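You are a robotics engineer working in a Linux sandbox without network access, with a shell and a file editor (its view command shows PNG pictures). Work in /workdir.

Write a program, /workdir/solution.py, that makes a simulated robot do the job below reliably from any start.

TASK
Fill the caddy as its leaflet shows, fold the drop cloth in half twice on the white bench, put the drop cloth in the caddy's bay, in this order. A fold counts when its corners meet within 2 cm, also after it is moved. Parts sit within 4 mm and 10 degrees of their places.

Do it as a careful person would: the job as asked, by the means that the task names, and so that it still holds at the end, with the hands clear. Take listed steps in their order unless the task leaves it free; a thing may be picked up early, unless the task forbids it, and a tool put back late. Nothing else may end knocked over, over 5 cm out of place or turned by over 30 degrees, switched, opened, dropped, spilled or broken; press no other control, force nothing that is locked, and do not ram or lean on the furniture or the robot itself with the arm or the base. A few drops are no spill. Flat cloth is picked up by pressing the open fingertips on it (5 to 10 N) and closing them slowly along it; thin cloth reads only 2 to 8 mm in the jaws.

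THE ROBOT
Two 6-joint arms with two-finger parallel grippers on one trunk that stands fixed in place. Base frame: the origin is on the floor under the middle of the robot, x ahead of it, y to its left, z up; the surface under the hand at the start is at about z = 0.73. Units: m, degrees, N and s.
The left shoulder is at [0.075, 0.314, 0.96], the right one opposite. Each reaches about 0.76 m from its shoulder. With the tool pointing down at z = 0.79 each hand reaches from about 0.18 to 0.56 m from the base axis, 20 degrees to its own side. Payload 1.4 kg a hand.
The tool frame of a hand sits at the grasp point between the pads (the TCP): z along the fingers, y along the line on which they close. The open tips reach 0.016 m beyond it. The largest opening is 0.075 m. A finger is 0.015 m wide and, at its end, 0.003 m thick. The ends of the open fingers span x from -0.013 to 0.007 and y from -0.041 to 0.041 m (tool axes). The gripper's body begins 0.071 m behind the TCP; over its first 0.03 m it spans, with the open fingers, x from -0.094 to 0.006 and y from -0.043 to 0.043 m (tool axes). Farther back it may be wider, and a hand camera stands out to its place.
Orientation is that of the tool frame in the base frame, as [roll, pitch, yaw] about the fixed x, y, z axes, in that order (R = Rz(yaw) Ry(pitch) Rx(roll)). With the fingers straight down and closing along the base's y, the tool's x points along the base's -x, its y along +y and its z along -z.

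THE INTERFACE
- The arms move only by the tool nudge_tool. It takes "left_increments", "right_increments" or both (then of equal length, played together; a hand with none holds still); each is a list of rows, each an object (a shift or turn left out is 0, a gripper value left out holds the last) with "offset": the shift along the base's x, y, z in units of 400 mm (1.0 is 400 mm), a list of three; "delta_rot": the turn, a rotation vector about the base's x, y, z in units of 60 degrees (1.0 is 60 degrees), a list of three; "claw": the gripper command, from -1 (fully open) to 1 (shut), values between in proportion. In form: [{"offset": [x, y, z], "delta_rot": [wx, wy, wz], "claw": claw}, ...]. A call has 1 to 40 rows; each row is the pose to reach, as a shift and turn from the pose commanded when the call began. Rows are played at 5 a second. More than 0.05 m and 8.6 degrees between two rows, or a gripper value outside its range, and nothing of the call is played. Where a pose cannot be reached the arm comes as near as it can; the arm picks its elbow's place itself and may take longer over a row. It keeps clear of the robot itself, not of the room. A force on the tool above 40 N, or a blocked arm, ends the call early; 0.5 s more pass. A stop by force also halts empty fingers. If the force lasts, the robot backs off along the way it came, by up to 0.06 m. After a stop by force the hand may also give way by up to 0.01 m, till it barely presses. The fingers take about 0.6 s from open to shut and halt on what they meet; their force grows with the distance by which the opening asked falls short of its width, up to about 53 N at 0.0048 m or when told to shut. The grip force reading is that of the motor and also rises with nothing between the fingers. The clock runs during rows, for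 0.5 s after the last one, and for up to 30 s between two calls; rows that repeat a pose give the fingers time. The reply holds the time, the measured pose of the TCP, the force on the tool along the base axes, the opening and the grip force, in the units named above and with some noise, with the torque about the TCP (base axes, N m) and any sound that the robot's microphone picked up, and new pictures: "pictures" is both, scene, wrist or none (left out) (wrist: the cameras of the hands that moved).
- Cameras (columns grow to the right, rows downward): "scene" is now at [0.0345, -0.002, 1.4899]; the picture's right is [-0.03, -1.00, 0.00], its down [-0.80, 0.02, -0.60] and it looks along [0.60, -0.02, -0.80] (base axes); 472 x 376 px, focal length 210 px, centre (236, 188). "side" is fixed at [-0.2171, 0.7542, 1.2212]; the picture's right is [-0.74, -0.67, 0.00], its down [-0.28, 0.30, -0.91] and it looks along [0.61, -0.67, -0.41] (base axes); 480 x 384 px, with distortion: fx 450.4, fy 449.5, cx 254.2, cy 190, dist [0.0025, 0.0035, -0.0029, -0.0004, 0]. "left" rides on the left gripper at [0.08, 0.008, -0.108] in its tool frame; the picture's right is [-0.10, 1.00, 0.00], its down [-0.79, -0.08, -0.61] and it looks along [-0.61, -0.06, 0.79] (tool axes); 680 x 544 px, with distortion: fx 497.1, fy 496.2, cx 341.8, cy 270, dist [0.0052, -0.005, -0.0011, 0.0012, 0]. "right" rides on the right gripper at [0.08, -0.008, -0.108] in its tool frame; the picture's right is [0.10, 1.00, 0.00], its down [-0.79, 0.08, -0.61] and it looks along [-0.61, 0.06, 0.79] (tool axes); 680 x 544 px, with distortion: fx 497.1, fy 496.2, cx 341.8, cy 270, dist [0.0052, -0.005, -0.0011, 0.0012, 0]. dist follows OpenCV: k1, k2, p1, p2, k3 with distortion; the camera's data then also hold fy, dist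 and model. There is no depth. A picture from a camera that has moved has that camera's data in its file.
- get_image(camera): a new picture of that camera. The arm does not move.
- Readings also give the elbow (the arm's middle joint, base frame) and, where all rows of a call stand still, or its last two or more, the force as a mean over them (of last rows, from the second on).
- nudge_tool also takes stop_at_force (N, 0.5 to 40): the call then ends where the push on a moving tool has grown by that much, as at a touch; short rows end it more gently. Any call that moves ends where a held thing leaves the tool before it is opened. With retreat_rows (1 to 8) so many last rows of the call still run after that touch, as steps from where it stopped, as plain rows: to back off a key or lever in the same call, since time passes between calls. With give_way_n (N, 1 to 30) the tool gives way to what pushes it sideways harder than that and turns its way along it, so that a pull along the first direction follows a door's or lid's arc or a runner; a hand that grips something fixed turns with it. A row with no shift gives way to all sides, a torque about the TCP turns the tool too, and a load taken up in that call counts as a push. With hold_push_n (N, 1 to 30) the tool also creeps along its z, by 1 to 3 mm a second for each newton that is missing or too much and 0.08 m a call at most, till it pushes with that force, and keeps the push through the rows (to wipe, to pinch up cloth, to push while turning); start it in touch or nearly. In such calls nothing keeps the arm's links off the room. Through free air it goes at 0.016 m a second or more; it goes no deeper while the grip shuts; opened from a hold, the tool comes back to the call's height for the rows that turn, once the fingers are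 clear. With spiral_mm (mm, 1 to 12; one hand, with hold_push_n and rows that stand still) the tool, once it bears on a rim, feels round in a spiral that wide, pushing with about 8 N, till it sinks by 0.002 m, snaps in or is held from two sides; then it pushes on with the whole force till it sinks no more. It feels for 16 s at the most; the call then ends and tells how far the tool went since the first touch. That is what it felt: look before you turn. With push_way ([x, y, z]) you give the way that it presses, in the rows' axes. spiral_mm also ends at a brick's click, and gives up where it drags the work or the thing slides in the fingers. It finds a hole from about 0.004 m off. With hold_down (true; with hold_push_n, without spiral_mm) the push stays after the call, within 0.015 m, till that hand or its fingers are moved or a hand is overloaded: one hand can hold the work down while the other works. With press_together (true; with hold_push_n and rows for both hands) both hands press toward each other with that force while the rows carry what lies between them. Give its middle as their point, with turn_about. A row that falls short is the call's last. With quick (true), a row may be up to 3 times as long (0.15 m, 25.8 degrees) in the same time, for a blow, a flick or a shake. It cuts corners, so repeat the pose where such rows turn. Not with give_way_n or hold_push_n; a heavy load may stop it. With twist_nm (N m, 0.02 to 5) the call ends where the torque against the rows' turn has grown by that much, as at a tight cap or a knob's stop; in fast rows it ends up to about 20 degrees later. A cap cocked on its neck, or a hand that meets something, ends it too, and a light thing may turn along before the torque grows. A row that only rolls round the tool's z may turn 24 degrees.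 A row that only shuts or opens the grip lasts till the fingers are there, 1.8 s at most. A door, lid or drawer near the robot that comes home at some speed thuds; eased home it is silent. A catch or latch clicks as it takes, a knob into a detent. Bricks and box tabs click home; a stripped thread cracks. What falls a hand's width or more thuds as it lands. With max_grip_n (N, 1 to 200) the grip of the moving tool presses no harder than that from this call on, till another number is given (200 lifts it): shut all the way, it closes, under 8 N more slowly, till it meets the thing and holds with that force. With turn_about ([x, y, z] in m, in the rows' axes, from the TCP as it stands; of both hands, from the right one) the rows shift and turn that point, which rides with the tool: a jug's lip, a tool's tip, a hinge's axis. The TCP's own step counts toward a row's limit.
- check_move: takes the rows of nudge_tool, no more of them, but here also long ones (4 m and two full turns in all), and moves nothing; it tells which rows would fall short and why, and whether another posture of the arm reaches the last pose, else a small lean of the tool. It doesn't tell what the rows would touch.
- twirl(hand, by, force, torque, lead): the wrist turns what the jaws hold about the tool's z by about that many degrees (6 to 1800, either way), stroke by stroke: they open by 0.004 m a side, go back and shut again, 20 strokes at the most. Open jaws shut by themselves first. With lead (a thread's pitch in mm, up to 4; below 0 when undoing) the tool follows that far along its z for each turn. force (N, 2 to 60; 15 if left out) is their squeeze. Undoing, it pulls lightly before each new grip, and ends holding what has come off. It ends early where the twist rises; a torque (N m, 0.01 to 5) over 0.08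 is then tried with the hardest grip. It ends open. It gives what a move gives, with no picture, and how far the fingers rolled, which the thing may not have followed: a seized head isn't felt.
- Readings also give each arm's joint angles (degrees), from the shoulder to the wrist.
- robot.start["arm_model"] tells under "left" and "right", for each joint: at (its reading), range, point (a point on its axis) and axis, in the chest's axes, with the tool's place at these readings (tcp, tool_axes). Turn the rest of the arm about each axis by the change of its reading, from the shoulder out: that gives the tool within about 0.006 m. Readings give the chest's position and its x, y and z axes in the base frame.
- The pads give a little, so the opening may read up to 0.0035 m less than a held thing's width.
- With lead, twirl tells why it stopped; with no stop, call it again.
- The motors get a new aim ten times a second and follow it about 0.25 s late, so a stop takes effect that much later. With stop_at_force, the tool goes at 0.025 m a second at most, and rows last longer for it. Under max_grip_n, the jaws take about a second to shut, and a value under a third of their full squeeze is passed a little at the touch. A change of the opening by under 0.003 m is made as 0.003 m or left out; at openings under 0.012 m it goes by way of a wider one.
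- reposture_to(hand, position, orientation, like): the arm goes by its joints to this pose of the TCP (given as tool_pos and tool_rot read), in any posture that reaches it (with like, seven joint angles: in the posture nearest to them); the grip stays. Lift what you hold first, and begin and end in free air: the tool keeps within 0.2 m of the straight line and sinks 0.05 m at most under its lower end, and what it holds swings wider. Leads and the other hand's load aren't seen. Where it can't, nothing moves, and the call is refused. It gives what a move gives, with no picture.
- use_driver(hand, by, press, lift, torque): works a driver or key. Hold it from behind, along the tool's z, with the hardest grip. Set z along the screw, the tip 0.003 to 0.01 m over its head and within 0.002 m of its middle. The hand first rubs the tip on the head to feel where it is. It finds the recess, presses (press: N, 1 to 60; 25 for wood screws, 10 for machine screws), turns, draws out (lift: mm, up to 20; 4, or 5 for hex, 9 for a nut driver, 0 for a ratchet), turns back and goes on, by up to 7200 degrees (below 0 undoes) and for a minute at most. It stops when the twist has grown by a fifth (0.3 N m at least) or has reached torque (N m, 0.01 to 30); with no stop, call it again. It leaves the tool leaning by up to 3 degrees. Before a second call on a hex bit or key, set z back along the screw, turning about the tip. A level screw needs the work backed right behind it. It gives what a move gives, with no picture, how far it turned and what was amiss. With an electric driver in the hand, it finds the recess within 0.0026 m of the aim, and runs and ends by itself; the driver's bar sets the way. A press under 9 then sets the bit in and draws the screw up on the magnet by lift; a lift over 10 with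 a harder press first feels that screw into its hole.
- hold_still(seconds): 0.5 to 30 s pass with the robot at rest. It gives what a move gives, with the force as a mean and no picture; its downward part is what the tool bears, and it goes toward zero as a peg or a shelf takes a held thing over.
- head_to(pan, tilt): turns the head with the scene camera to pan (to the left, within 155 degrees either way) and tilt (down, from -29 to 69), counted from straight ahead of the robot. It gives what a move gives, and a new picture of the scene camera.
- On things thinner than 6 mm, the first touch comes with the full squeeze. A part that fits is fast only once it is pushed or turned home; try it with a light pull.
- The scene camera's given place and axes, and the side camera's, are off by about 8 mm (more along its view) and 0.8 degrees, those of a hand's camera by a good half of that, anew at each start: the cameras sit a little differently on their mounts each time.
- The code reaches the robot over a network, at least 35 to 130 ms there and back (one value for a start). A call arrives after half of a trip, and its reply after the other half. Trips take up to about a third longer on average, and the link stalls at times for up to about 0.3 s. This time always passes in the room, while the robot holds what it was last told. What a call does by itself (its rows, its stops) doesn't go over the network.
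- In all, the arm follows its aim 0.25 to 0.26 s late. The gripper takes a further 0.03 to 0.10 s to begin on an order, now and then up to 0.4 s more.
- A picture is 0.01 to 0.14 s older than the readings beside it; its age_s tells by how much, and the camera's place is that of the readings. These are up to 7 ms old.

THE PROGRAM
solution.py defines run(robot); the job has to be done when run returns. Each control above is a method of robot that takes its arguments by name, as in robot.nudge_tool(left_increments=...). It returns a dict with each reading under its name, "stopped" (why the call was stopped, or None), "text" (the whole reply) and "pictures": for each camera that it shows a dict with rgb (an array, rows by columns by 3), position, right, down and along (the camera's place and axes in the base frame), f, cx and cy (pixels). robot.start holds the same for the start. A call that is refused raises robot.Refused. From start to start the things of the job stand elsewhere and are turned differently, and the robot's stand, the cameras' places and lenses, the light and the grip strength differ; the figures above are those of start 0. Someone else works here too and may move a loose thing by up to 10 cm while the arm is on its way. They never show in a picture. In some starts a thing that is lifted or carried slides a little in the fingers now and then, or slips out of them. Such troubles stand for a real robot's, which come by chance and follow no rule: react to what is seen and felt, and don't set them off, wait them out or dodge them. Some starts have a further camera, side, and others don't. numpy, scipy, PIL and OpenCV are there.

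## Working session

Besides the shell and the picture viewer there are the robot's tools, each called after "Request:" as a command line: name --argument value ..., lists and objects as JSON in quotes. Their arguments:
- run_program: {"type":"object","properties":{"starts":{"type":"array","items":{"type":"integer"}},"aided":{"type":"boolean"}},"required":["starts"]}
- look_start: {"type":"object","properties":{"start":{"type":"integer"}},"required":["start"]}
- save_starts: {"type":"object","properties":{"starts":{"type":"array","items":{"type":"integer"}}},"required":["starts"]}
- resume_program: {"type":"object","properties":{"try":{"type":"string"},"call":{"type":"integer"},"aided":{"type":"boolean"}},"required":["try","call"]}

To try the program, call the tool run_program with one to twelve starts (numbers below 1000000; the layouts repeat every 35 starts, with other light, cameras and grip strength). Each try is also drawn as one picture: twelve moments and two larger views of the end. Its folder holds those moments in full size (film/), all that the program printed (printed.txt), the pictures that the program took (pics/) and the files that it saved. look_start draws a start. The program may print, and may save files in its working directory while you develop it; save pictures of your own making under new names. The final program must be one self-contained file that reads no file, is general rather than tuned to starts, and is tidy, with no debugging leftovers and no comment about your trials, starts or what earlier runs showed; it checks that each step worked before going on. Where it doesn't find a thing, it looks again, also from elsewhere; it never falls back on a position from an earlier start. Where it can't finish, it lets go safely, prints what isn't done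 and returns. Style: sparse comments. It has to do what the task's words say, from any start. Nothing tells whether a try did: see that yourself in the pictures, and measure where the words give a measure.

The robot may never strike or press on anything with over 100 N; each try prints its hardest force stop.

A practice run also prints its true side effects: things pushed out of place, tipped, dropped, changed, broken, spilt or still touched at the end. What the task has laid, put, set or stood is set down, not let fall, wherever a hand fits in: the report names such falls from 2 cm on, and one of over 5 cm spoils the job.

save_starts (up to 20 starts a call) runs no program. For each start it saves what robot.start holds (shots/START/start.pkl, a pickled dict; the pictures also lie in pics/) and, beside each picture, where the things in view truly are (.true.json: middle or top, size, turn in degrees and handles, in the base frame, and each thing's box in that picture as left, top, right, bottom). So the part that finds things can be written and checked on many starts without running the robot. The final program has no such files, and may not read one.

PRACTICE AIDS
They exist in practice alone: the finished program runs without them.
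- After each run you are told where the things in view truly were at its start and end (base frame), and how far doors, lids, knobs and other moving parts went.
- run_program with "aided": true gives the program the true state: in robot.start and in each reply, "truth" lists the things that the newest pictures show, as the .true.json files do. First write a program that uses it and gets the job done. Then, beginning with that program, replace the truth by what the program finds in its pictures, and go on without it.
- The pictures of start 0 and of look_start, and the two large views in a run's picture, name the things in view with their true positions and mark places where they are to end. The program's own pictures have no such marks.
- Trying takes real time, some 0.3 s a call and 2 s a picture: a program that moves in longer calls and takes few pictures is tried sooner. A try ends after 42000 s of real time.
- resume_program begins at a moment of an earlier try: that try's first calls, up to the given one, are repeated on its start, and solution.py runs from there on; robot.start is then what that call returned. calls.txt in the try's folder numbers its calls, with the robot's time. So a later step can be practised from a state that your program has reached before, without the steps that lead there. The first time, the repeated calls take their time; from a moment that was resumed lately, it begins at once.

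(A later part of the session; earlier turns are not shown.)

View /tmp/s.png

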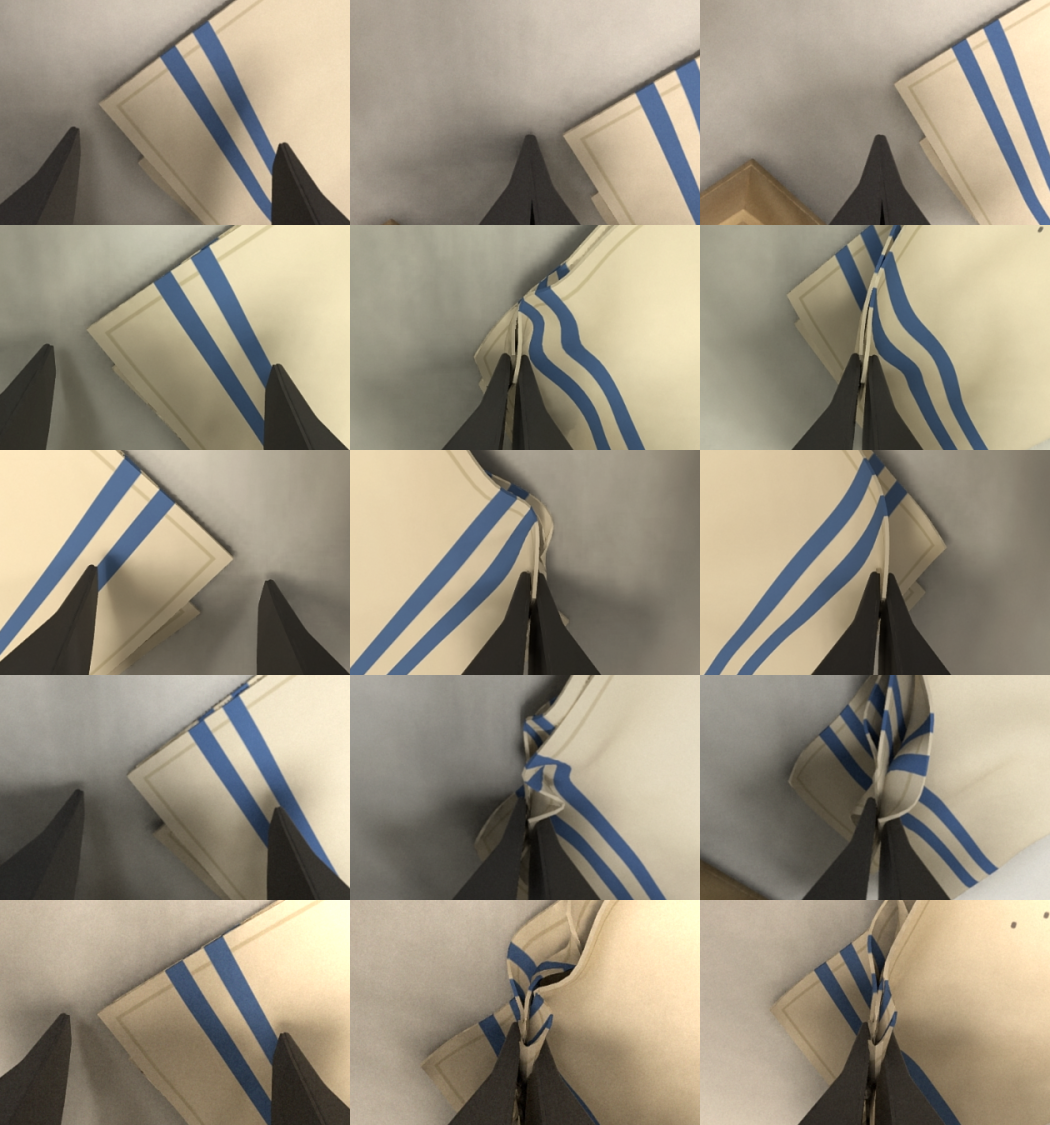

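```bash
cd /workdir && ls && wc -l src/*.py dev/*.py
```

```text
__pycache__
dev
exp
mk.sh
pics
runs
shots
solution.py
src
start0
states
tile.py
v
   102 src/a_base.py
   193 src/b_arm.py
   183 src/c_view.py
   185 src/d_marks.py
   134 src/e_world.py
   115 src/f_hands.py
    53 src/p_cloth.py
     6 dev/dry.py
    22 dev/fake.py
    21 dev/grid.py
    14 dev/hang.py
    51 dev/lib.py
    10 dev/mkstates.py
    58 dev/rec.py
    20 dev/sheet.py
     9 dev/show_sv.py
    25 dev/t_cal.py
    15 dev/t_sv.py
     6 dev/x1.py
    56 dev/x2.py
    78 dev/x3.py
   100 dev/x4.py
    21 dev/x5.py
   122 dev/x6.py
   134 dev/x7.py
   116 dev/x8.py
   126 dev/x9.py
  1975 total
```

```bash
cd /workdir && cat src/a_base.py src/b_arm.py
```

```text
"""Fill the paint caddy, fold the drop cloth twice and lay it in the caddy's bay."""
from functools import cache

import cv2
import numpy as np
from numpy import cos, pi, radians, sin
from numpy.linalg import norm
from scipy import ndimage
from scipy.optimize import least_squares
from scipy.spatial.transform import Rotation

BENCH = 0.73
EAST, NORTH, UP = np.eye(3)
OPEN = 0.075


class Trouble(Exception):
    """A step could not be done."""


# ---------------------------------------------------------------- geometry

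def turn(vector):
    return Rotation.from_rotvec(vector).as_matrix()


def turn_of(matrix):
    return Rotation.from_matrix(matrix).as_rotvec()


def about(axis, angle):
    angle = np.asarray(angle)[..., None, None]
    cross = np.cross(np.eye(3), axis)
    return np.eye(3) + sin(angle) * cross + (1 - cos(angle)) * (cross @ cross)


def unit(v):
    return v / np.maximum(norm(v, axis=-1, keepdims=True), 1e-12)


def level(angle):
    """Horizontal unit vectors."""
    return np.stack([cos(angle), sin(angle), np.zeros_like(angle)], -1)


def bearing(v):
    return np.arctan2(v[..., 1], v[..., 0])


def wrap(angle):
    return (angle + pi) % (2 * pi) - pi


def at_height(point, z):
    return np.array([point[0], point[1], z])


def hand_frame(heading, pitch):
    """Fingers down, then leaning forward by pitch towards heading."""
    return about(UP, heading) @ about(NORTH, pi - pitch)


# -------------------------------------------------------------- kinematics

SHOULDER, UPPER_ARM, FOREARM, WRIST = np.array([[0.02, 0, 0.96], [0, 0, 0.264], [0.245, 0, 0.06], [0.074, 0, 0]])
TOOL_OFFSET = np.array([0.044, 0, 0.1663])
TOOL_AT_ZERO = about(NORTH, pi / 2)
JOINT_LOW = radians([-140, -88, -72, -88, -88, -118])
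JOINT_HIGH = radians([140, 118, 85, 88, 88, 118])


def forward(base, q):
    """TCP, tool axes, and a point and an axis for each joint; for one or many postures."""
    q = np.moveaxis(q, -1, 0)
    swing = about(UP, q[0])
    upper, fore, wrist = (swing @ about(NORTH, angle) for angle in np.cumsum(q[1:4], 0))
    R = wrist @ about(UP, q[4]) @ about(EAST, q[5]) @ TOOL_AT_ZERO
    zero = np.zeros_like(R[..., 0])
    points = base + np.cumsum([zero, swing @ SHOULDER, upper @ UPPER_ARM, fore @ FOREARM, wrist @ WRIST, zero], 0)
    axes = np.array([swing[..., 2], swing[..., 1], swing[..., 1], swing[..., 1], wrist[..., 2], R[..., 2]])
    return points[5] + R @ TOOL_OFFSET, R, points, axes


def inverse(base, p, R):
    """Joint angles for one or many tool poses; the elbow bends past its limit where the arm is too short."""
    centre = p - R @ TOOL_OFFSET - base
    swing = bearing(centre)
    M = about(UP, -swing) @ R @ TOOL_AT_ZERO.T
    dip = np.arctan2(-M[..., 2, 0], M[..., 0, 0])
    r = np.hypot(centre[..., 0], centre[..., 1]) - SHOULDER[0] - WRIST[0] * cos(dip)
    z = centre[..., 2] - SHOULDER[2] + WRIST[0] * sin(dip)
    upper, fore = norm(UPPER_ARM), norm(FOREARM)
    stretch = (r * r + z * z - upper ** 2 - fore ** 2) / (2 * upper * fore)
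    bend = np.arccos(np.clip(stretch, -1, 1)) - np.sqrt(np.maximum(stretch - 1, 0))
    lift = np.arctan2(r, z) - np.arctan2(fore * sin(bend), upper + fore * cos(bend))
    elbow = bend - np.arctan2(FOREARM[0], FOREARM[2])
    return np.stack([swing, lift, elbow, dip - lift - elbow, np.arcsin(np.clip(M[..., 1, 0], -1, 1)),
                     np.arctan2(-M[..., 1, 2], M[..., 1, 1])], -1)


def margins(q):
    return np.minimum(q - JOINT_LOW, JOINT_HIGH - q)


class Arm:
    """One arm: its calibration, and commands that lead each joint by its friction lag."""

    def __init__(self, name, start):
        self.name = name
        self.side = 1 if name == 'left' else -1
        self.base = np.array([0.06, 0.3 * self.side, 0])
        self.offsets, self.shift = np.zeros(6), np.zeros(3)
        self.read(start)
        self.aim = self.q.copy()
        self.opening = OPEN
        self.lag = np.stack([np.zeros(6), radians([0.25, 1.1, 0.8, 0.6, 0.7, 0.7])], 1)
        self.lag_cov = np.tile(np.diag(radians([0.3, 0.25]) ** 2), (6, 1, 1))
        camera = start['pictures'][name]
        p, R = forward(self.base, self.q)[:2]
        self.eye = R.T @ (camera['position'] - p), R.T @ camera_axes(camera)

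    def read(self, reply):
        R = Rotation.from_euler('xyz', reply[self.name + '_tool_rot'], degrees=True).as_matrix()
        self.q = inverse(self.base, np.array(reply[self.name + '_tool_pos']), R)
        self.width = reply[self.name + '_width']
        self.force = np.array(reply[self.name + '_contact_force'])

    def pose(self, q=None):
        p, R = forward(self.base, (self.q if q is None else q) + self.offsets)[:2]
        return p + self.shift, R

    def joints(self, p, R):
        return inverse(self.base, p - self.shift, R) - self.offsets

    def slack(self, p, R):
        """How far the joints stay from their limits, in radians; negative out of reach."""
        return margins(self.joints(p, R)).min(-1)

    def raised(self, p, R, z):
        """The pose lifted to at least that height, and drawn in as far as the reach demands."""
        if z <= p[2]:
            return p, R
        points = at_height(p, z) - np.outer(np.arange(0, 0.15, 0.005), level(bearing(p - self.base)))
        return points[np.argmax(self.slack(points, R) > 0.03)], R

    def line(self, poses, start=None):
        """Joint path along straight lines through the poses."""
        q = self.q if start is None else start
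        path, (p0, R0) = [q[None]], self.pose(q)
        for p, R in poses:
            w = turn_of(R @ R0.T)
            t = np.linspace(0, 1, 2 + int(max(norm(p - p0) / 0.01, norm(w) / 0.04)))[1:, None]
            path.append(self.joints(p0 + t * (p - p0), turn(t * w) @ R0))
            p0, R0 = p, R
        return self.checked(np.vstack(path))

    def arc(self, pose, start=None):
        """Joint path that turns all joints evenly."""
        q, goal = self.q if start is None else start, self.joints(*pose)
        return self.checked(np.linspace(q, goal, 2 + int(np.abs(goal - q).max() / 0.03)))

    def checked(self, path):
        if margins(path[1:]).min() < -0.07:
            raise Trouble(f'the {self.name} hand cannot reach')
        return path

    def effort(self, path):
        """Progress along a joint path, in rows at full speed."""
        p, R = forward(self.base, path)[:2]
        shifts, turns = norm(np.diff(p, axis=0), axis=1), norm(turn_of(R[1:] @ R[:-1].mT), axis=1)
        return np.r_[0, np.cumsum(np.maximum(shifts / 0.04, turns / 0.125) + 1e-6)]

    def lead(self, path):
        """Commands that drag the joints along the path."""
        middle, half = self.lag.T
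        aims, aim, q = [], self.aim, self.q
        for goal in path:
            moving = np.abs(goal - q) > 0.08 * half + radians(0.02)
            aim = np.where(moving, goal + middle + half * np.sign(goal - q), aim)
            q = np.where(moving, goal, q)
            aims.append(np.clip(aim, JOINT_LOW, JOINT_HIGH))
        return aims

    def learn(self, before, aims):
        """Update each joint's dead band from the lag that is left after a free move."""
        middle, half = self.lag.T
        q, way = before, np.zeros(6)
        for aim in aims:
            dragged = np.clip(q, aim - middle - half, aim - middle + half)
            way = np.where(np.abs(dragged - q) > 1e-4, np.sign(dragged - q), way)
            q = dragged
        for j in np.flatnonzero(way):
            h = np.array([1, way[j]])
            travel = min(np.abs(self.q - before).max(), 0.5)
            cov = self.lag_cov[j] + np.diag(radians([0.3, 0.15]) ** 2) * (travel + 0.02)
            gain = cov @ h / (h @ cov @ h + radians(0.15) ** 2)
            self.lag[j] += gain * (self.aim[j] - self.q[j] - h @ self.lag[j])
            self.lag_cov[j] = cov - np.outer(gain, h @ cov)
        self.lag[:, 1] = np.clip(self.lag[:, 1], radians(0.1), radians(2))
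        self.lag[:, 0] = np.clip(self.lag[:, 0], *(self.aim - self.q + np.outer([-1.2, 1.2], self.lag[:, 1])))

    def forget_aim(self):
        """The robot has reset its command to about where the arm is."""
        self.aim = self.q.copy()
        self.lag[:, 0] = 0
        self.lag_cov[:] = np.diag(radians([0.6, 0.1]) ** 2)


def camera_axes(picture):
    u, _, vt = np.linalg.svd(np.c_[picture['right'], picture['down'], picture['along']])
    return u @ vt


class Body:
    """Plays joint paths on the robot."""

    def __init__(self, robot):
        self.robot = robot
        self.left, self.right = self.arms = Arm('left', robot.start), Arm('right', robot.start)
        self.reply = robot.start

    def call(self, control, **arguments):
        self.reply = getattr(self.robot, control)(**arguments)
        for arm in self.arms:
            arm.read(self.reply)
        return self.reply

    def send(self, aims, openings=None, **options):
        """One call through the commanded joint angles; steps that are too long are split."""
        poses = {arm: [forward(arm.base, q)[:2] for q in [arm.aim, *aims[arm]]] for arm in aims}
        count = len(next(iter(aims.values())))
        widths = {arm: np.r_[arm.opening, np.broadcast_to((openings or {}).get(arm, arm.opening), count)] for arm in aims}
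        rows = {arm: [] for arm in aims}
        for i in range(count):
            steps = {arm: (way[i + 1][0] - way[i][0], turn_of(way[i + 1][1] @ way[i][1].T)) for arm, way in poses.items()}
            parts = 1 + int(max(max(norm(d) / 0.049, norm(w) / 0.147) for d, w in steps.values()))
            for arm, (d, w) in steps.items():
                p, R = poses[arm][i]
                rows[arm] += [(p + t * d, turn(t * w) @ R, widths[arm][i + 1]) for t in np.arange(1, parts + 1) / parts]
        origin = {arm: poses[arm][0] for arm in aims}
        total = len(next(iter(rows.values())))
        for first in range(0, total, 40):
            arguments = dict(options)
            if first + 40 < total:
                arguments.pop('pictures', None)
            for arm in aims:
                p0, R0 = origin[arm]
                arguments[arm.name + '_increments'] = [
                    {'offset': ((p - p0) / 0.4).tolist(), 'delta_rot': (turn_of(R @ R0.T) * 3 / pi).tolist(),
                     'claw': float(np.clip(1 - 2 * width / OPEN, -1, 1))} for p, R, width in rows[arm][first:first + 40]]
                origin[arm] = rows[arm][first:first + 40][-1][:2]
            reply = self.call('nudge_tool', **arguments)
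            short = [arm for arm in aims if reply['stopped'] or f'{arm.name} hand out of reach' in reply['text']]
            for arm in aims:
                arm.aim, arm.opening = aims[arm][-1], widths[arm][-1]
            for arm in short:
                arm.forget_aim()
            if short:
                return False
        return True

    def move(self, paths, speed=1.0, openings=None, free=True, rest=0, **options):
        """Run joint paths together, easing in and out. False if the robot stopped short."""
        efforts = {arm: arm.effort(path) for arm, path in paths.items()}
        length = max(effort[-1] for effort in efforts.values()) / speed
        pace = [1.0]
        while sum(pace) < length:
            i = np.arange(len(pace) + 1)
            pace = np.minimum(1, np.minimum(0.5 * (i + 1), 0.25 * 2.0 ** i[::-1]))
        t = np.r_[np.cumsum(pace) / sum(pace), np.ones(rest)]
        before = {arm: arm.q for arm in paths}
        aims = {arm: arm.lead(np.stack([np.interp(t * efforts[arm][-1], efforts[arm], joint) for joint in path.T], 1))
                for arm, path in paths.items()}
        done = self.send(aims, openings, **options)
        if done and free:
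            for arm in paths:
                arm.learn(before[arm], aims[arm])
        return done

    def reach(self, goals, within=0.002, tries=3, speed=0.5, **options):
        """Straight to the goal poses, then correct what is left."""
        for _ in range(tries):
            if not self.move({arm: arm.line([pose]) for arm, pose in goals.items()}, speed, **options):
                return False
            goals = {arm: (p, R) for arm, (p, R) in goals.items()
                     if norm(arm.pose()[0] - p) > within or norm(turn_of(arm.pose()[1] @ R.T)) > 10 * within}
            if not goals:
                break
        return True

    def grip(self, openings, rows=1, **options):
        """Change the openings evenly over some rows while the arms stand still."""
        ramps = {arm: np.linspace(min(arm.opening, arm.width) if width < arm.width else arm.width, width, rows + 1)[1:]
                 for arm, width in openings.items()}
        return self.send({arm: [arm.aim] * rows for arm in openings}, ramps, **options)
```

```bash
cd /workdir && cat src/c_view.py src/d_marks.py
```

```text
# ------------------------------------------------------------------ vision

# Outline of a finger in the hand camera's view: x, y beyond the pad's face, z (tool axes).
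FINGER = np.array([[6.6, 23.6, -52], [6.6, 7.55, -13.6], [6.5, 2.7, 14.3], [5.9, 0, 13.7],
                   [-4.4, 0, 13.7], [-17, 0, -0.4], [-56.6, 2.7, -43.9]]) / 1000


def finger_outlines(width):
    return [(FINGER + [0, width / 2, 0]) * [1, side, 1] for side in (1, -1)]


class Edges:
    """Contour samples: points, tangents, and the colour step from left to right of each."""

    def __init__(self, points, tangents, step):
        self.points = np.reshape(points, (-1, 3))
        self.tangents = np.broadcast_to(tangents, self.points.shape)
        self.steps = np.broadcast_to(np.asarray(step, float), self.points.shape)

    @staticmethod
    def join(parts):
        return Edges(*(np.vstack([getattr(e, name) for e in parts]) for name in ('points', 'tangents', 'steps')))

    @staticmethod
    def line(a, b, count, step):
        a, b = np.array(a, float), np.array(b, float)
        return Edges(a + np.outer((np.arange(count) + 1) / (count + 1), b - a), unit(b - a), step)

    @staticmethod
    def circle(centre, radius, count, step):
        a = np.arange(count) * 2 * pi / count
        return Edges(centre + radius * level(a), level(a + pi / 2), step)

    def moved(self, p, R):
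        return Edges(self.points @ R.T + p, self.tangents @ R.T, self.steps)

    def __getitem__(self, index):
        return Edges(self.points[index], self.tangents[index], self.steps[index])


class View:
    """An undistorted picture with the pose of its camera."""

    def __init__(self, picture, arm=None, q=None):
        self.focal = np.array([picture['f'], picture.get('fy', picture['f'])])
        self.centre = np.array([picture['cx'], picture['cy']], float)
        lens = np.vstack([np.c_[np.diag(self.focal), self.centre], [0, 0, 1]])
        rgb = cv2.undistort(np.asarray(picture['rgb']), lens, np.array(picture.get('dist', np.zeros(5)), float))
        self.image = cv2.GaussianBlur(rgb.astype(np.float32), (0, 0), 0.7)
        self.hidden = np.ones(rgb.shape[:2], np.uint8)
        self.hidden[4:-4, 4:-4] = 0
        self.p, self.R = np.array(picture['position'], float), camera_axes(picture)
        self.arm, self.blurs = arm, {}
        if arm:
            self.q, self.width, self.play = arm.q if q is None else q, arm.width, np.zeros(6)
            self.place()

    def tool(self):
        return self.arm.pose(self.q + self.play)

    def place(self):
        p, R = self.tool()
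        self.p, self.R = p + R @ self.arm.eye[0], R @ self.arm.eye[1]

    def hide_gripper(self):
        p, R = self.tool()
        self.hidden[430:] = 1
        for outline in finger_outlines(self.width):
            uv = self.project(np.vstack([outline, outline[0] - [0.04, 0, 0]]) @ R.T + p)
            polygon = [uv.round().astype(np.int32)]
            cv2.fillPoly(self.hidden, polygon, 1)
            cv2.polylines(self.hidden, polygon, True, 1, 7)
        return self

    def project(self, points):
        c = (points - self.p) @ self.R
        return c[..., :2] / np.maximum(c[..., 2:], 1e-3) * self.focal + self.centre

    def ray(self, uv):
        xy = (np.asarray(uv) - self.centre) / self.focal
        return np.concatenate([xy, np.ones_like(xy[..., :1])], -1) @ self.R.T

    def on_plane(self, uv, z):
        ray = self.ray(uv)
        return self.p + ray * (z - self.p[2]) / np.minimum(ray[..., 2:], -1e-3)

    def sample(self, uv, image=None):
        """Picture values at pixel positions, and whether these can be seen."""
        at = np.clip(uv, -9, 9999).astype(np.float32).reshape(-1, uv.shape[-2], 2)
        values = cv2.remap(self.image if image is None else image, at, None, cv2.INTER_LINEAR)
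        seen = cv2.remap(self.hidden, at, None, cv2.INTER_NEAREST, borderValue=1) == 0
        return values.reshape(uv.shape[:-1] + values.shape[2:]), seen.reshape(uv.shape[:-1])

    def normals(self, edges):
        uv = self.project(edges.points)
        along = unit(self.project(edges.points + 1e-4 * edges.tangents) - uv)
        return uv, along[:, ::-1] * [-1, 1]

    def match(self, edges, reach):
        """The strongest fitting colour step near each sample: pixel, normal, found, visible."""
        uv, normal = self.normals(edges)
        s = np.arange(-reach - 1.5, reach + 1.6, 0.5)
        colours, seen = self.sample(uv[:, None] + normal[:, None] * s[:, None])
        profile = np.einsum('nsc,nc->ns', colours, unit(edges.steps))
        slope = (profile[:, 4:] - profile[:, :-4]) * (seen[:, 4:] & seen[:, :-4])
        s = s[2:-2]
        size = norm(edges.steps, axis=1)[:, None]
        peaks = (slope[:, 1:-1] >= slope[:, :-2]) & (slope[:, 1:-1] > slope[:, 2:])
        merit = np.minimum(slope, 0.3 * size) * (1 - 0.5 * (s / s[-1]) ** 2) + 0.05 * slope
        k = 1 + (merit[:, 1:-1] * peaks).argmax(1)
        i = np.arange(len(k))
        a, b, c = slope[i, k - 1], slope[i, k], slope[i, k + 1]
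        offset = s[k] + 0.25 * np.clip((a - c) / np.minimum(a - 2 * b + c, -1e-6), -2, 2)
        visible = seen[:, seen.shape[1] // 2]
        found = visible & peaks[i, k - 1] & (b > np.maximum(0.1 * size[:, 0], 2.5)) & seen[i, k] & seen[i, k + 4]
        return uv + normal * offset[:, None], normal, found, visible

    def misfit(self, points, pixels, normal):
        """Distances from matched edges in pixels, and their gradients by the points."""
        c = (points - self.p) @ self.R
        scaled = normal * self.focal / c[:, 2:]
        gradient = np.c_[scaled, -(scaled * c[:, :2]).sum(1) / c[:, 2]] @ self.R.T
        return ((self.project(points) - pixels) * normal).sum(1), gradient

    def contrast(self, uv, normal, steps, gap):
        """How well each colour step shows between two points gap pixels to either side; 0 where hidden."""
        if gap not in self.blurs:
            self.blurs[gap] = cv2.GaussianBlur(self.image, (0, 0), gap / 2)
        (a, left), (b, right) = (self.sample(uv + side * gap * normal, self.blurs[gap]) for side in (-1, 1))
        weights = (steps / (0.5 * (steps ** 2).sum(-1, keepdims=True))).astype(np.float32)
        return np.clip(np.einsum('...c,...c', b - a, weights), -0.5, 1) * (left & right)

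    def support(self, edges, shifts, gap):
        """How many samples of the contour show when it is shifted in space."""
        return self.contrast(self.project(edges.points + shifts[:, None]), self.normals(edges)[1], edges.steps, gap).sum(1)


def grid(reach, step):
    """Level offsets on a square grid."""
    x = np.arange(-int(reach / step), int(reach / step) + 1) * step
    return np.stack([*np.meshgrid(x, x), np.zeros((len(x), len(x)))], -1).reshape(-1, 3)


def twist_jacobian(points, gradient, centre):
    """Derivatives by a turn about centre and by a shift of the points."""
    return np.c_[np.cross(points - centre, gradient), gradient]


def robust_step(residual, jacobian, scale, state, spread):
    """One Gauss-Newton step with Cauchy weights and a Gaussian prior round zero."""
    weight = 1 / (1 + (residual / scale) ** 2) / (2 * scale) ** 2
    normal = jacobian.T @ (jacobian * weight[:, None]) + np.diag(1 / spread ** 2)
    return -np.linalg.solve(normal, jacobian.T @ (weight * residual) + state / spread ** 2)


def fit_camera(view, edges, reaches, turn_spread, shift_spread):
    """Move the camera till the edges fit. Gives the numbers of fitting and of visible samples."""
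    state, spread = np.zeros(6), np.repeat([turn_spread, shift_spread], 3)
    for reach in reaches:
        pixels, normal, found, visible = view.match(edges, reach)
        for _ in range(3):
            residual, gradient = view.misfit(edges.points[found], pixels[found], normal[found])
            step = robust_step(residual, -twist_jacobian(edges.points[found], gradient, view.p), reach / 4, state, spread)
            state += step
            view.R, view.p = turn(step[:3]) @ view.R, view.p + step[3:]
    return (np.abs(residual) < 1).sum(), visible.sum()


def calibrate_eye(arm, pictures):
    """Find the hand camera's mount from the outline of the open fingers."""
    view = View(pictures[0])
    view.image = np.sort([View(picture).image for picture in pictures], 0)[-2]
    view.hidden[436:] = 1
    view.p, view.R = arm.eye
    parts = []
    for side, outline in zip((1, -1), finger_outlines(arm.width)):
        parts += [Edges.line(a, b, count, [50 * side] * 3) for a, b, count in zip(outline, outline[1:], (14, 8, 3, 4, 8, 12))]
    fitting, visible = fit_camera(view, Edges.join(parts), (30, 20, 12, 8, 5, 3, 2, 2), 0.007, 0.005)
    if fitting > 0.6 * visible:
        arm.eye = view.p, view.R
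    return fitting > 0.6 * visible


# --------------------------------------------------- caddy, board and cloth

PAINTS = {'red': (170, 40, 35), 'yellow': (215, 170, 40), 'green': (45, 115, 55),
          'blue': (45, 65, 135), 'white': (225, 220, 200), 'black': (45, 42, 38)}
WHITE, WOOD, BROWN, SHADE, CREAM, STRIPE = np.array(
    [(195, 190, 175), (205, 170, 100), (135, 97, 55), (70, 52, 28), (225, 210, 165), (85, 115, 145)], float)


def box_outline(eye, low, high, step, spacing=0.012):
    """Level edges of the outline of a box, as seen from eye."""
    corners = np.array([[low[0], low[1]], [high[0], low[1]], [high[0], high[1]], [low[0], high[1]]])
    parts = []
    for a, b in zip(corners, np.roll(corners, -1, 0)):
        z = low[2] if (eye[:2] - a) @ [b[1] - a[1], a[0] - b[0]] > 0 else high[2]
        parts.append(Edges.line([*a, z], [*b, z], int(norm(b - a) / spacing), step))
    return parts


class Landmark:
    """Something of known shape that lies flat on the bench at x, y and yaw."""

    def __init__(self, place):
        self.place = np.array(place, float)
        self.prior = self.place.copy()

    @property
    def frame(self):
        return at_height(self.place, BENCH), about(UP, self.place[2])

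    def world(self, local):
        p, R = self.frame
        return np.asarray(local) @ R.T + p

    def local(self, points):
        p, R = self.frame
        return (points - p) @ R

    def edges(self, view):
        return self.shape(self.local(view.p)).moved(*self.frame)


class Caddy(Landmark):
    TOP, RIM, FLOOR = 0.024, 0.036, 0.006
    HOLES = {colour: (-0.075 + 0.052 * (i % 3), -0.107 - 0.052 * (i // 3), 0.024) for i, colour in enumerate(PAINTS)}
    HOLES.update({i: (0.083, -0.095 - 0.038 * i, 0.024) for i in range(3)})

    def shape(self, eye):
        parts = [Edges.circle(hole, 0.0195, 20, WOOD - PAINTS[name]) if name in PAINTS else
                 Edges.circle(hole, 0.007, 8, WOOD - SHADE) for name, hole in self.HOLES.items()]
        block = box_outline(eye, (-0.104, -0.188, 0), (0.104, -0.078, self.TOP), WHITE - 0.85 * WOOD)
        bay = box_outline(eye, (-0.105, -0.078, 0), (0.105, 0.188, self.RIM), WHITE - 0.85 * WOOD)
        return Edges.join(parts + block[:2] + block[3:] + bay[1:])


class Board(Landmark):
    TOP, BLOCKS = 0.012, (-0.052, 0, 0.052)

    def shape(self, eye):
        parts = box_outline(eye, (-0.075, -0.145, 0), (0.075, 0.145, self.TOP), WHITE - BROWN, 0.01)
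        for x in self.BLOCKS:
            parts += box_outline(eye, (x - 0.015, 0.0905, 0.03), (x + 0.015, 0.1205, 0.03), (-30, -28, -20), 0.009)
        return Edges.join(parts)


class Sheet(Landmark):
    """The cloth while it lies open."""
    HALF = np.array([0.1995, 0.1472])

    def shape(self, eye):
        x, y = self.HALF
        far = eye[2] > 0.6
        parts = box_outline(eye, (-x, -y, 0.001), (x, y, 0.001), (-20, 0, 20), 0.03 if far else 0.015)
        stripes = [(0.0276, 0.048)] if far else [(0.0276, 0.034), (0.0416, 0.048)]
        step = (60, 35, -10) if far else CREAM - STRIPE
        for outer, inner in stripes:
            for low, high in ((x - inner, x - outer), (outer - x, inner - x)):
                sides = box_outline(eye, (low, -y, 0.0015), (high, y, 0.0015), step, 0.01 if far else 0.024)
                ends = [Edges([(low + high) / 2, end * y, 0.0015], -end * EAST, step) for end in (-1, 1)]
                parts += sides + ends * 3
        return Edges.join(parts)


def sweep(mark, views, reach, step, yaws, gap):
    """For each yaw the best score and place on a grid round the landmark, best first."""
    shifts, places = grid(reach, step), []
    for yaw in yaws:
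        trial = type(mark)(mark.place + [0, 0, yaw])
        score = sum(view.support(trial.edges(view), shifts, gap) for view in views)
        places.append((score.max(), type(mark)(trial.place + shifts[score.argmax()])))
    return sorted(places, key=lambda found: -found[0])


def find_landmark(guess, view, yaws):
    """Search the head camera's picture. Gives the landmark and the share of its outline that fits."""
    rough = sweep(guess, [view], 0.21, 0.01, yaws, 2.5)[:6]
    score, mark = max((sweep(mark, [view], 0.015, 0.003, radians(np.arange(-4, 5)), 1.5)[0] for _, mark in rough),
                      key=lambda found: found[0])
    return mark, score / len(mark.edges(view).points)


def adjust(sightings, arms, landmarks, scale):
    """Fit the arms' calibrations and the landmarks' places to all matched edges together."""
    views = list({id(s[0]): s[0] for s in sightings}.values())
    blocks = [(arm, 'offsets', radians([3] * 6)) for arm in arms] + [(arm, 'shift', [0.012] * 3) for arm in arms]
    blocks += [(mark, 'place', [0.015, 0.015, 0.03]) for mark in landmarks]
    blocks += [(view, 'play', radians([0.15] * 6)) for view in views]
    spread = np.concatenate([block[2] for block in blocks])
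    ends = np.cumsum([len(block[2]) for block in blocks])
    at = {(id(owner), name): slice(end - len(size), end) for (owner, name, size), end in zip(blocks, ends)}
    for _ in range(3):
        residuals, jacobians = [], []
        for view, mark, local, pixels, normal in sightings:
            points = mark.world(local)
            residual, gradient = view.misfit(points, pixels, normal)
            _, _, origins, axes = forward(view.arm.base, view.q + view.play + view.arm.offsets)
            by_joint = np.stack([-np.cross(points - view.arm.shift - o, gradient) @ a for o, a in zip(origins, axes)], 1)
            J = np.zeros((len(points), len(spread)))
            J[:, at[id(view.arm), 'offsets']] = J[:, at[id(view), 'play']] = by_joint
            J[:, at[id(view.arm), 'shift']] = -gradient
            J[:, at[id(mark), 'place']] = twist_jacobian(points, gradient, mark.frame[0])[:, [3, 4, 2]]
            residuals.append(residual)
            jacobians.append(J)
        state = np.concatenate([getattr(owner, name) - (owner.prior if name == 'place' else 0) for owner, name, _ in blocks])
        step = robust_step(np.concatenate(residuals), np.vstack(jacobians), scale, state, spread)
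        for owner, name, _ in blocks:
            setattr(owner, name, getattr(owner, name) + step[at[id(owner), name]])
        for view in views:
            view.place()


def lock_on(view, mark, reach):
    """Turn the camera to where the landmark is in its picture. Gives the number of fitting samples."""
    view.place()
    edges, p, R = mark.edges(view), view.p, view.R
    shifts, results = grid(reach, 5)[:, :2], []
    for roll in (0, -0.05, 0.05) if reach > 40 else (0,):
        view.p, view.R = p, R @ about(UP, roll)
        uv, normal = view.normals(edges)
        shift = shifts[view.contrast(uv + shifts[:, None], normal, edges.steps, 6).sum(1).argmax()] / view.focal
        view.R = view.R @ turn([shift[1], -shift[0], 0])
        results.append((*fit_camera(view, edges, (12, 8, 5, 3, 2), 0.015, 0.006), view.p, view.R))
    fitting, visible, view.p, view.R = max(results, key=lambda result: result[0])
    return fitting if fitting > max(0.45 * visible, 30) else 0


def calibrate_arm(arm, views, mark):
    """Lock on from several seed pictures; keep the calibration that explains the most. Gives that number."""
    def restore(offsets, shift, place, plays):
        arm.offsets, arm.shift, mark.place = offsets, shift, place
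        for view, view.play in zip(views, plays):
            view.place()

    def state():
        return arm.offsets, arm.shift, mark.place, [view.play for view in views]

    blank, results = state(), [(0, state())]
    strength = {view: lock_on(view, mark, 90) for view in views}
    order = sorted(views, key=lambda view: -strength[view])
    for seed in order[:4]:
        restore(*blank)
        sightings = []
        for view in [seed] + [view for view in order if view is not seed]:
            if lock_on(view, mark, 35 if sightings else 90):
                sightings += sight(view, [mark])
                adjust(sightings, [arm], [mark], 1.0)
                restore(*state())
        for reach in (5, 3) if sightings else ():
            adjust([s for view in views for s in sight(view, [mark], reach)] or sightings, [arm], [mark], reach / 4)
        results.append((sum(len(s[2]) for view in views for s in sight(view, [mark], 1.5)), state()))
    count, best = max(results, key=lambda result: result[0])
    restore(*best)
    return count


def sight(view, marks, reach=2):
    sightings = []
    for mark in marks:
        edges = mark.edges(view)
        pixels, normal, found, _ = view.match(edges, reach)
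        found &= norm(edges.points - view.p, axis=1) < 0.6
        if found.sum() > 10:
            sightings.append((view, mark, mark.local(edges.points[found]), pixels[found], normal[found]))
    return sightings
```

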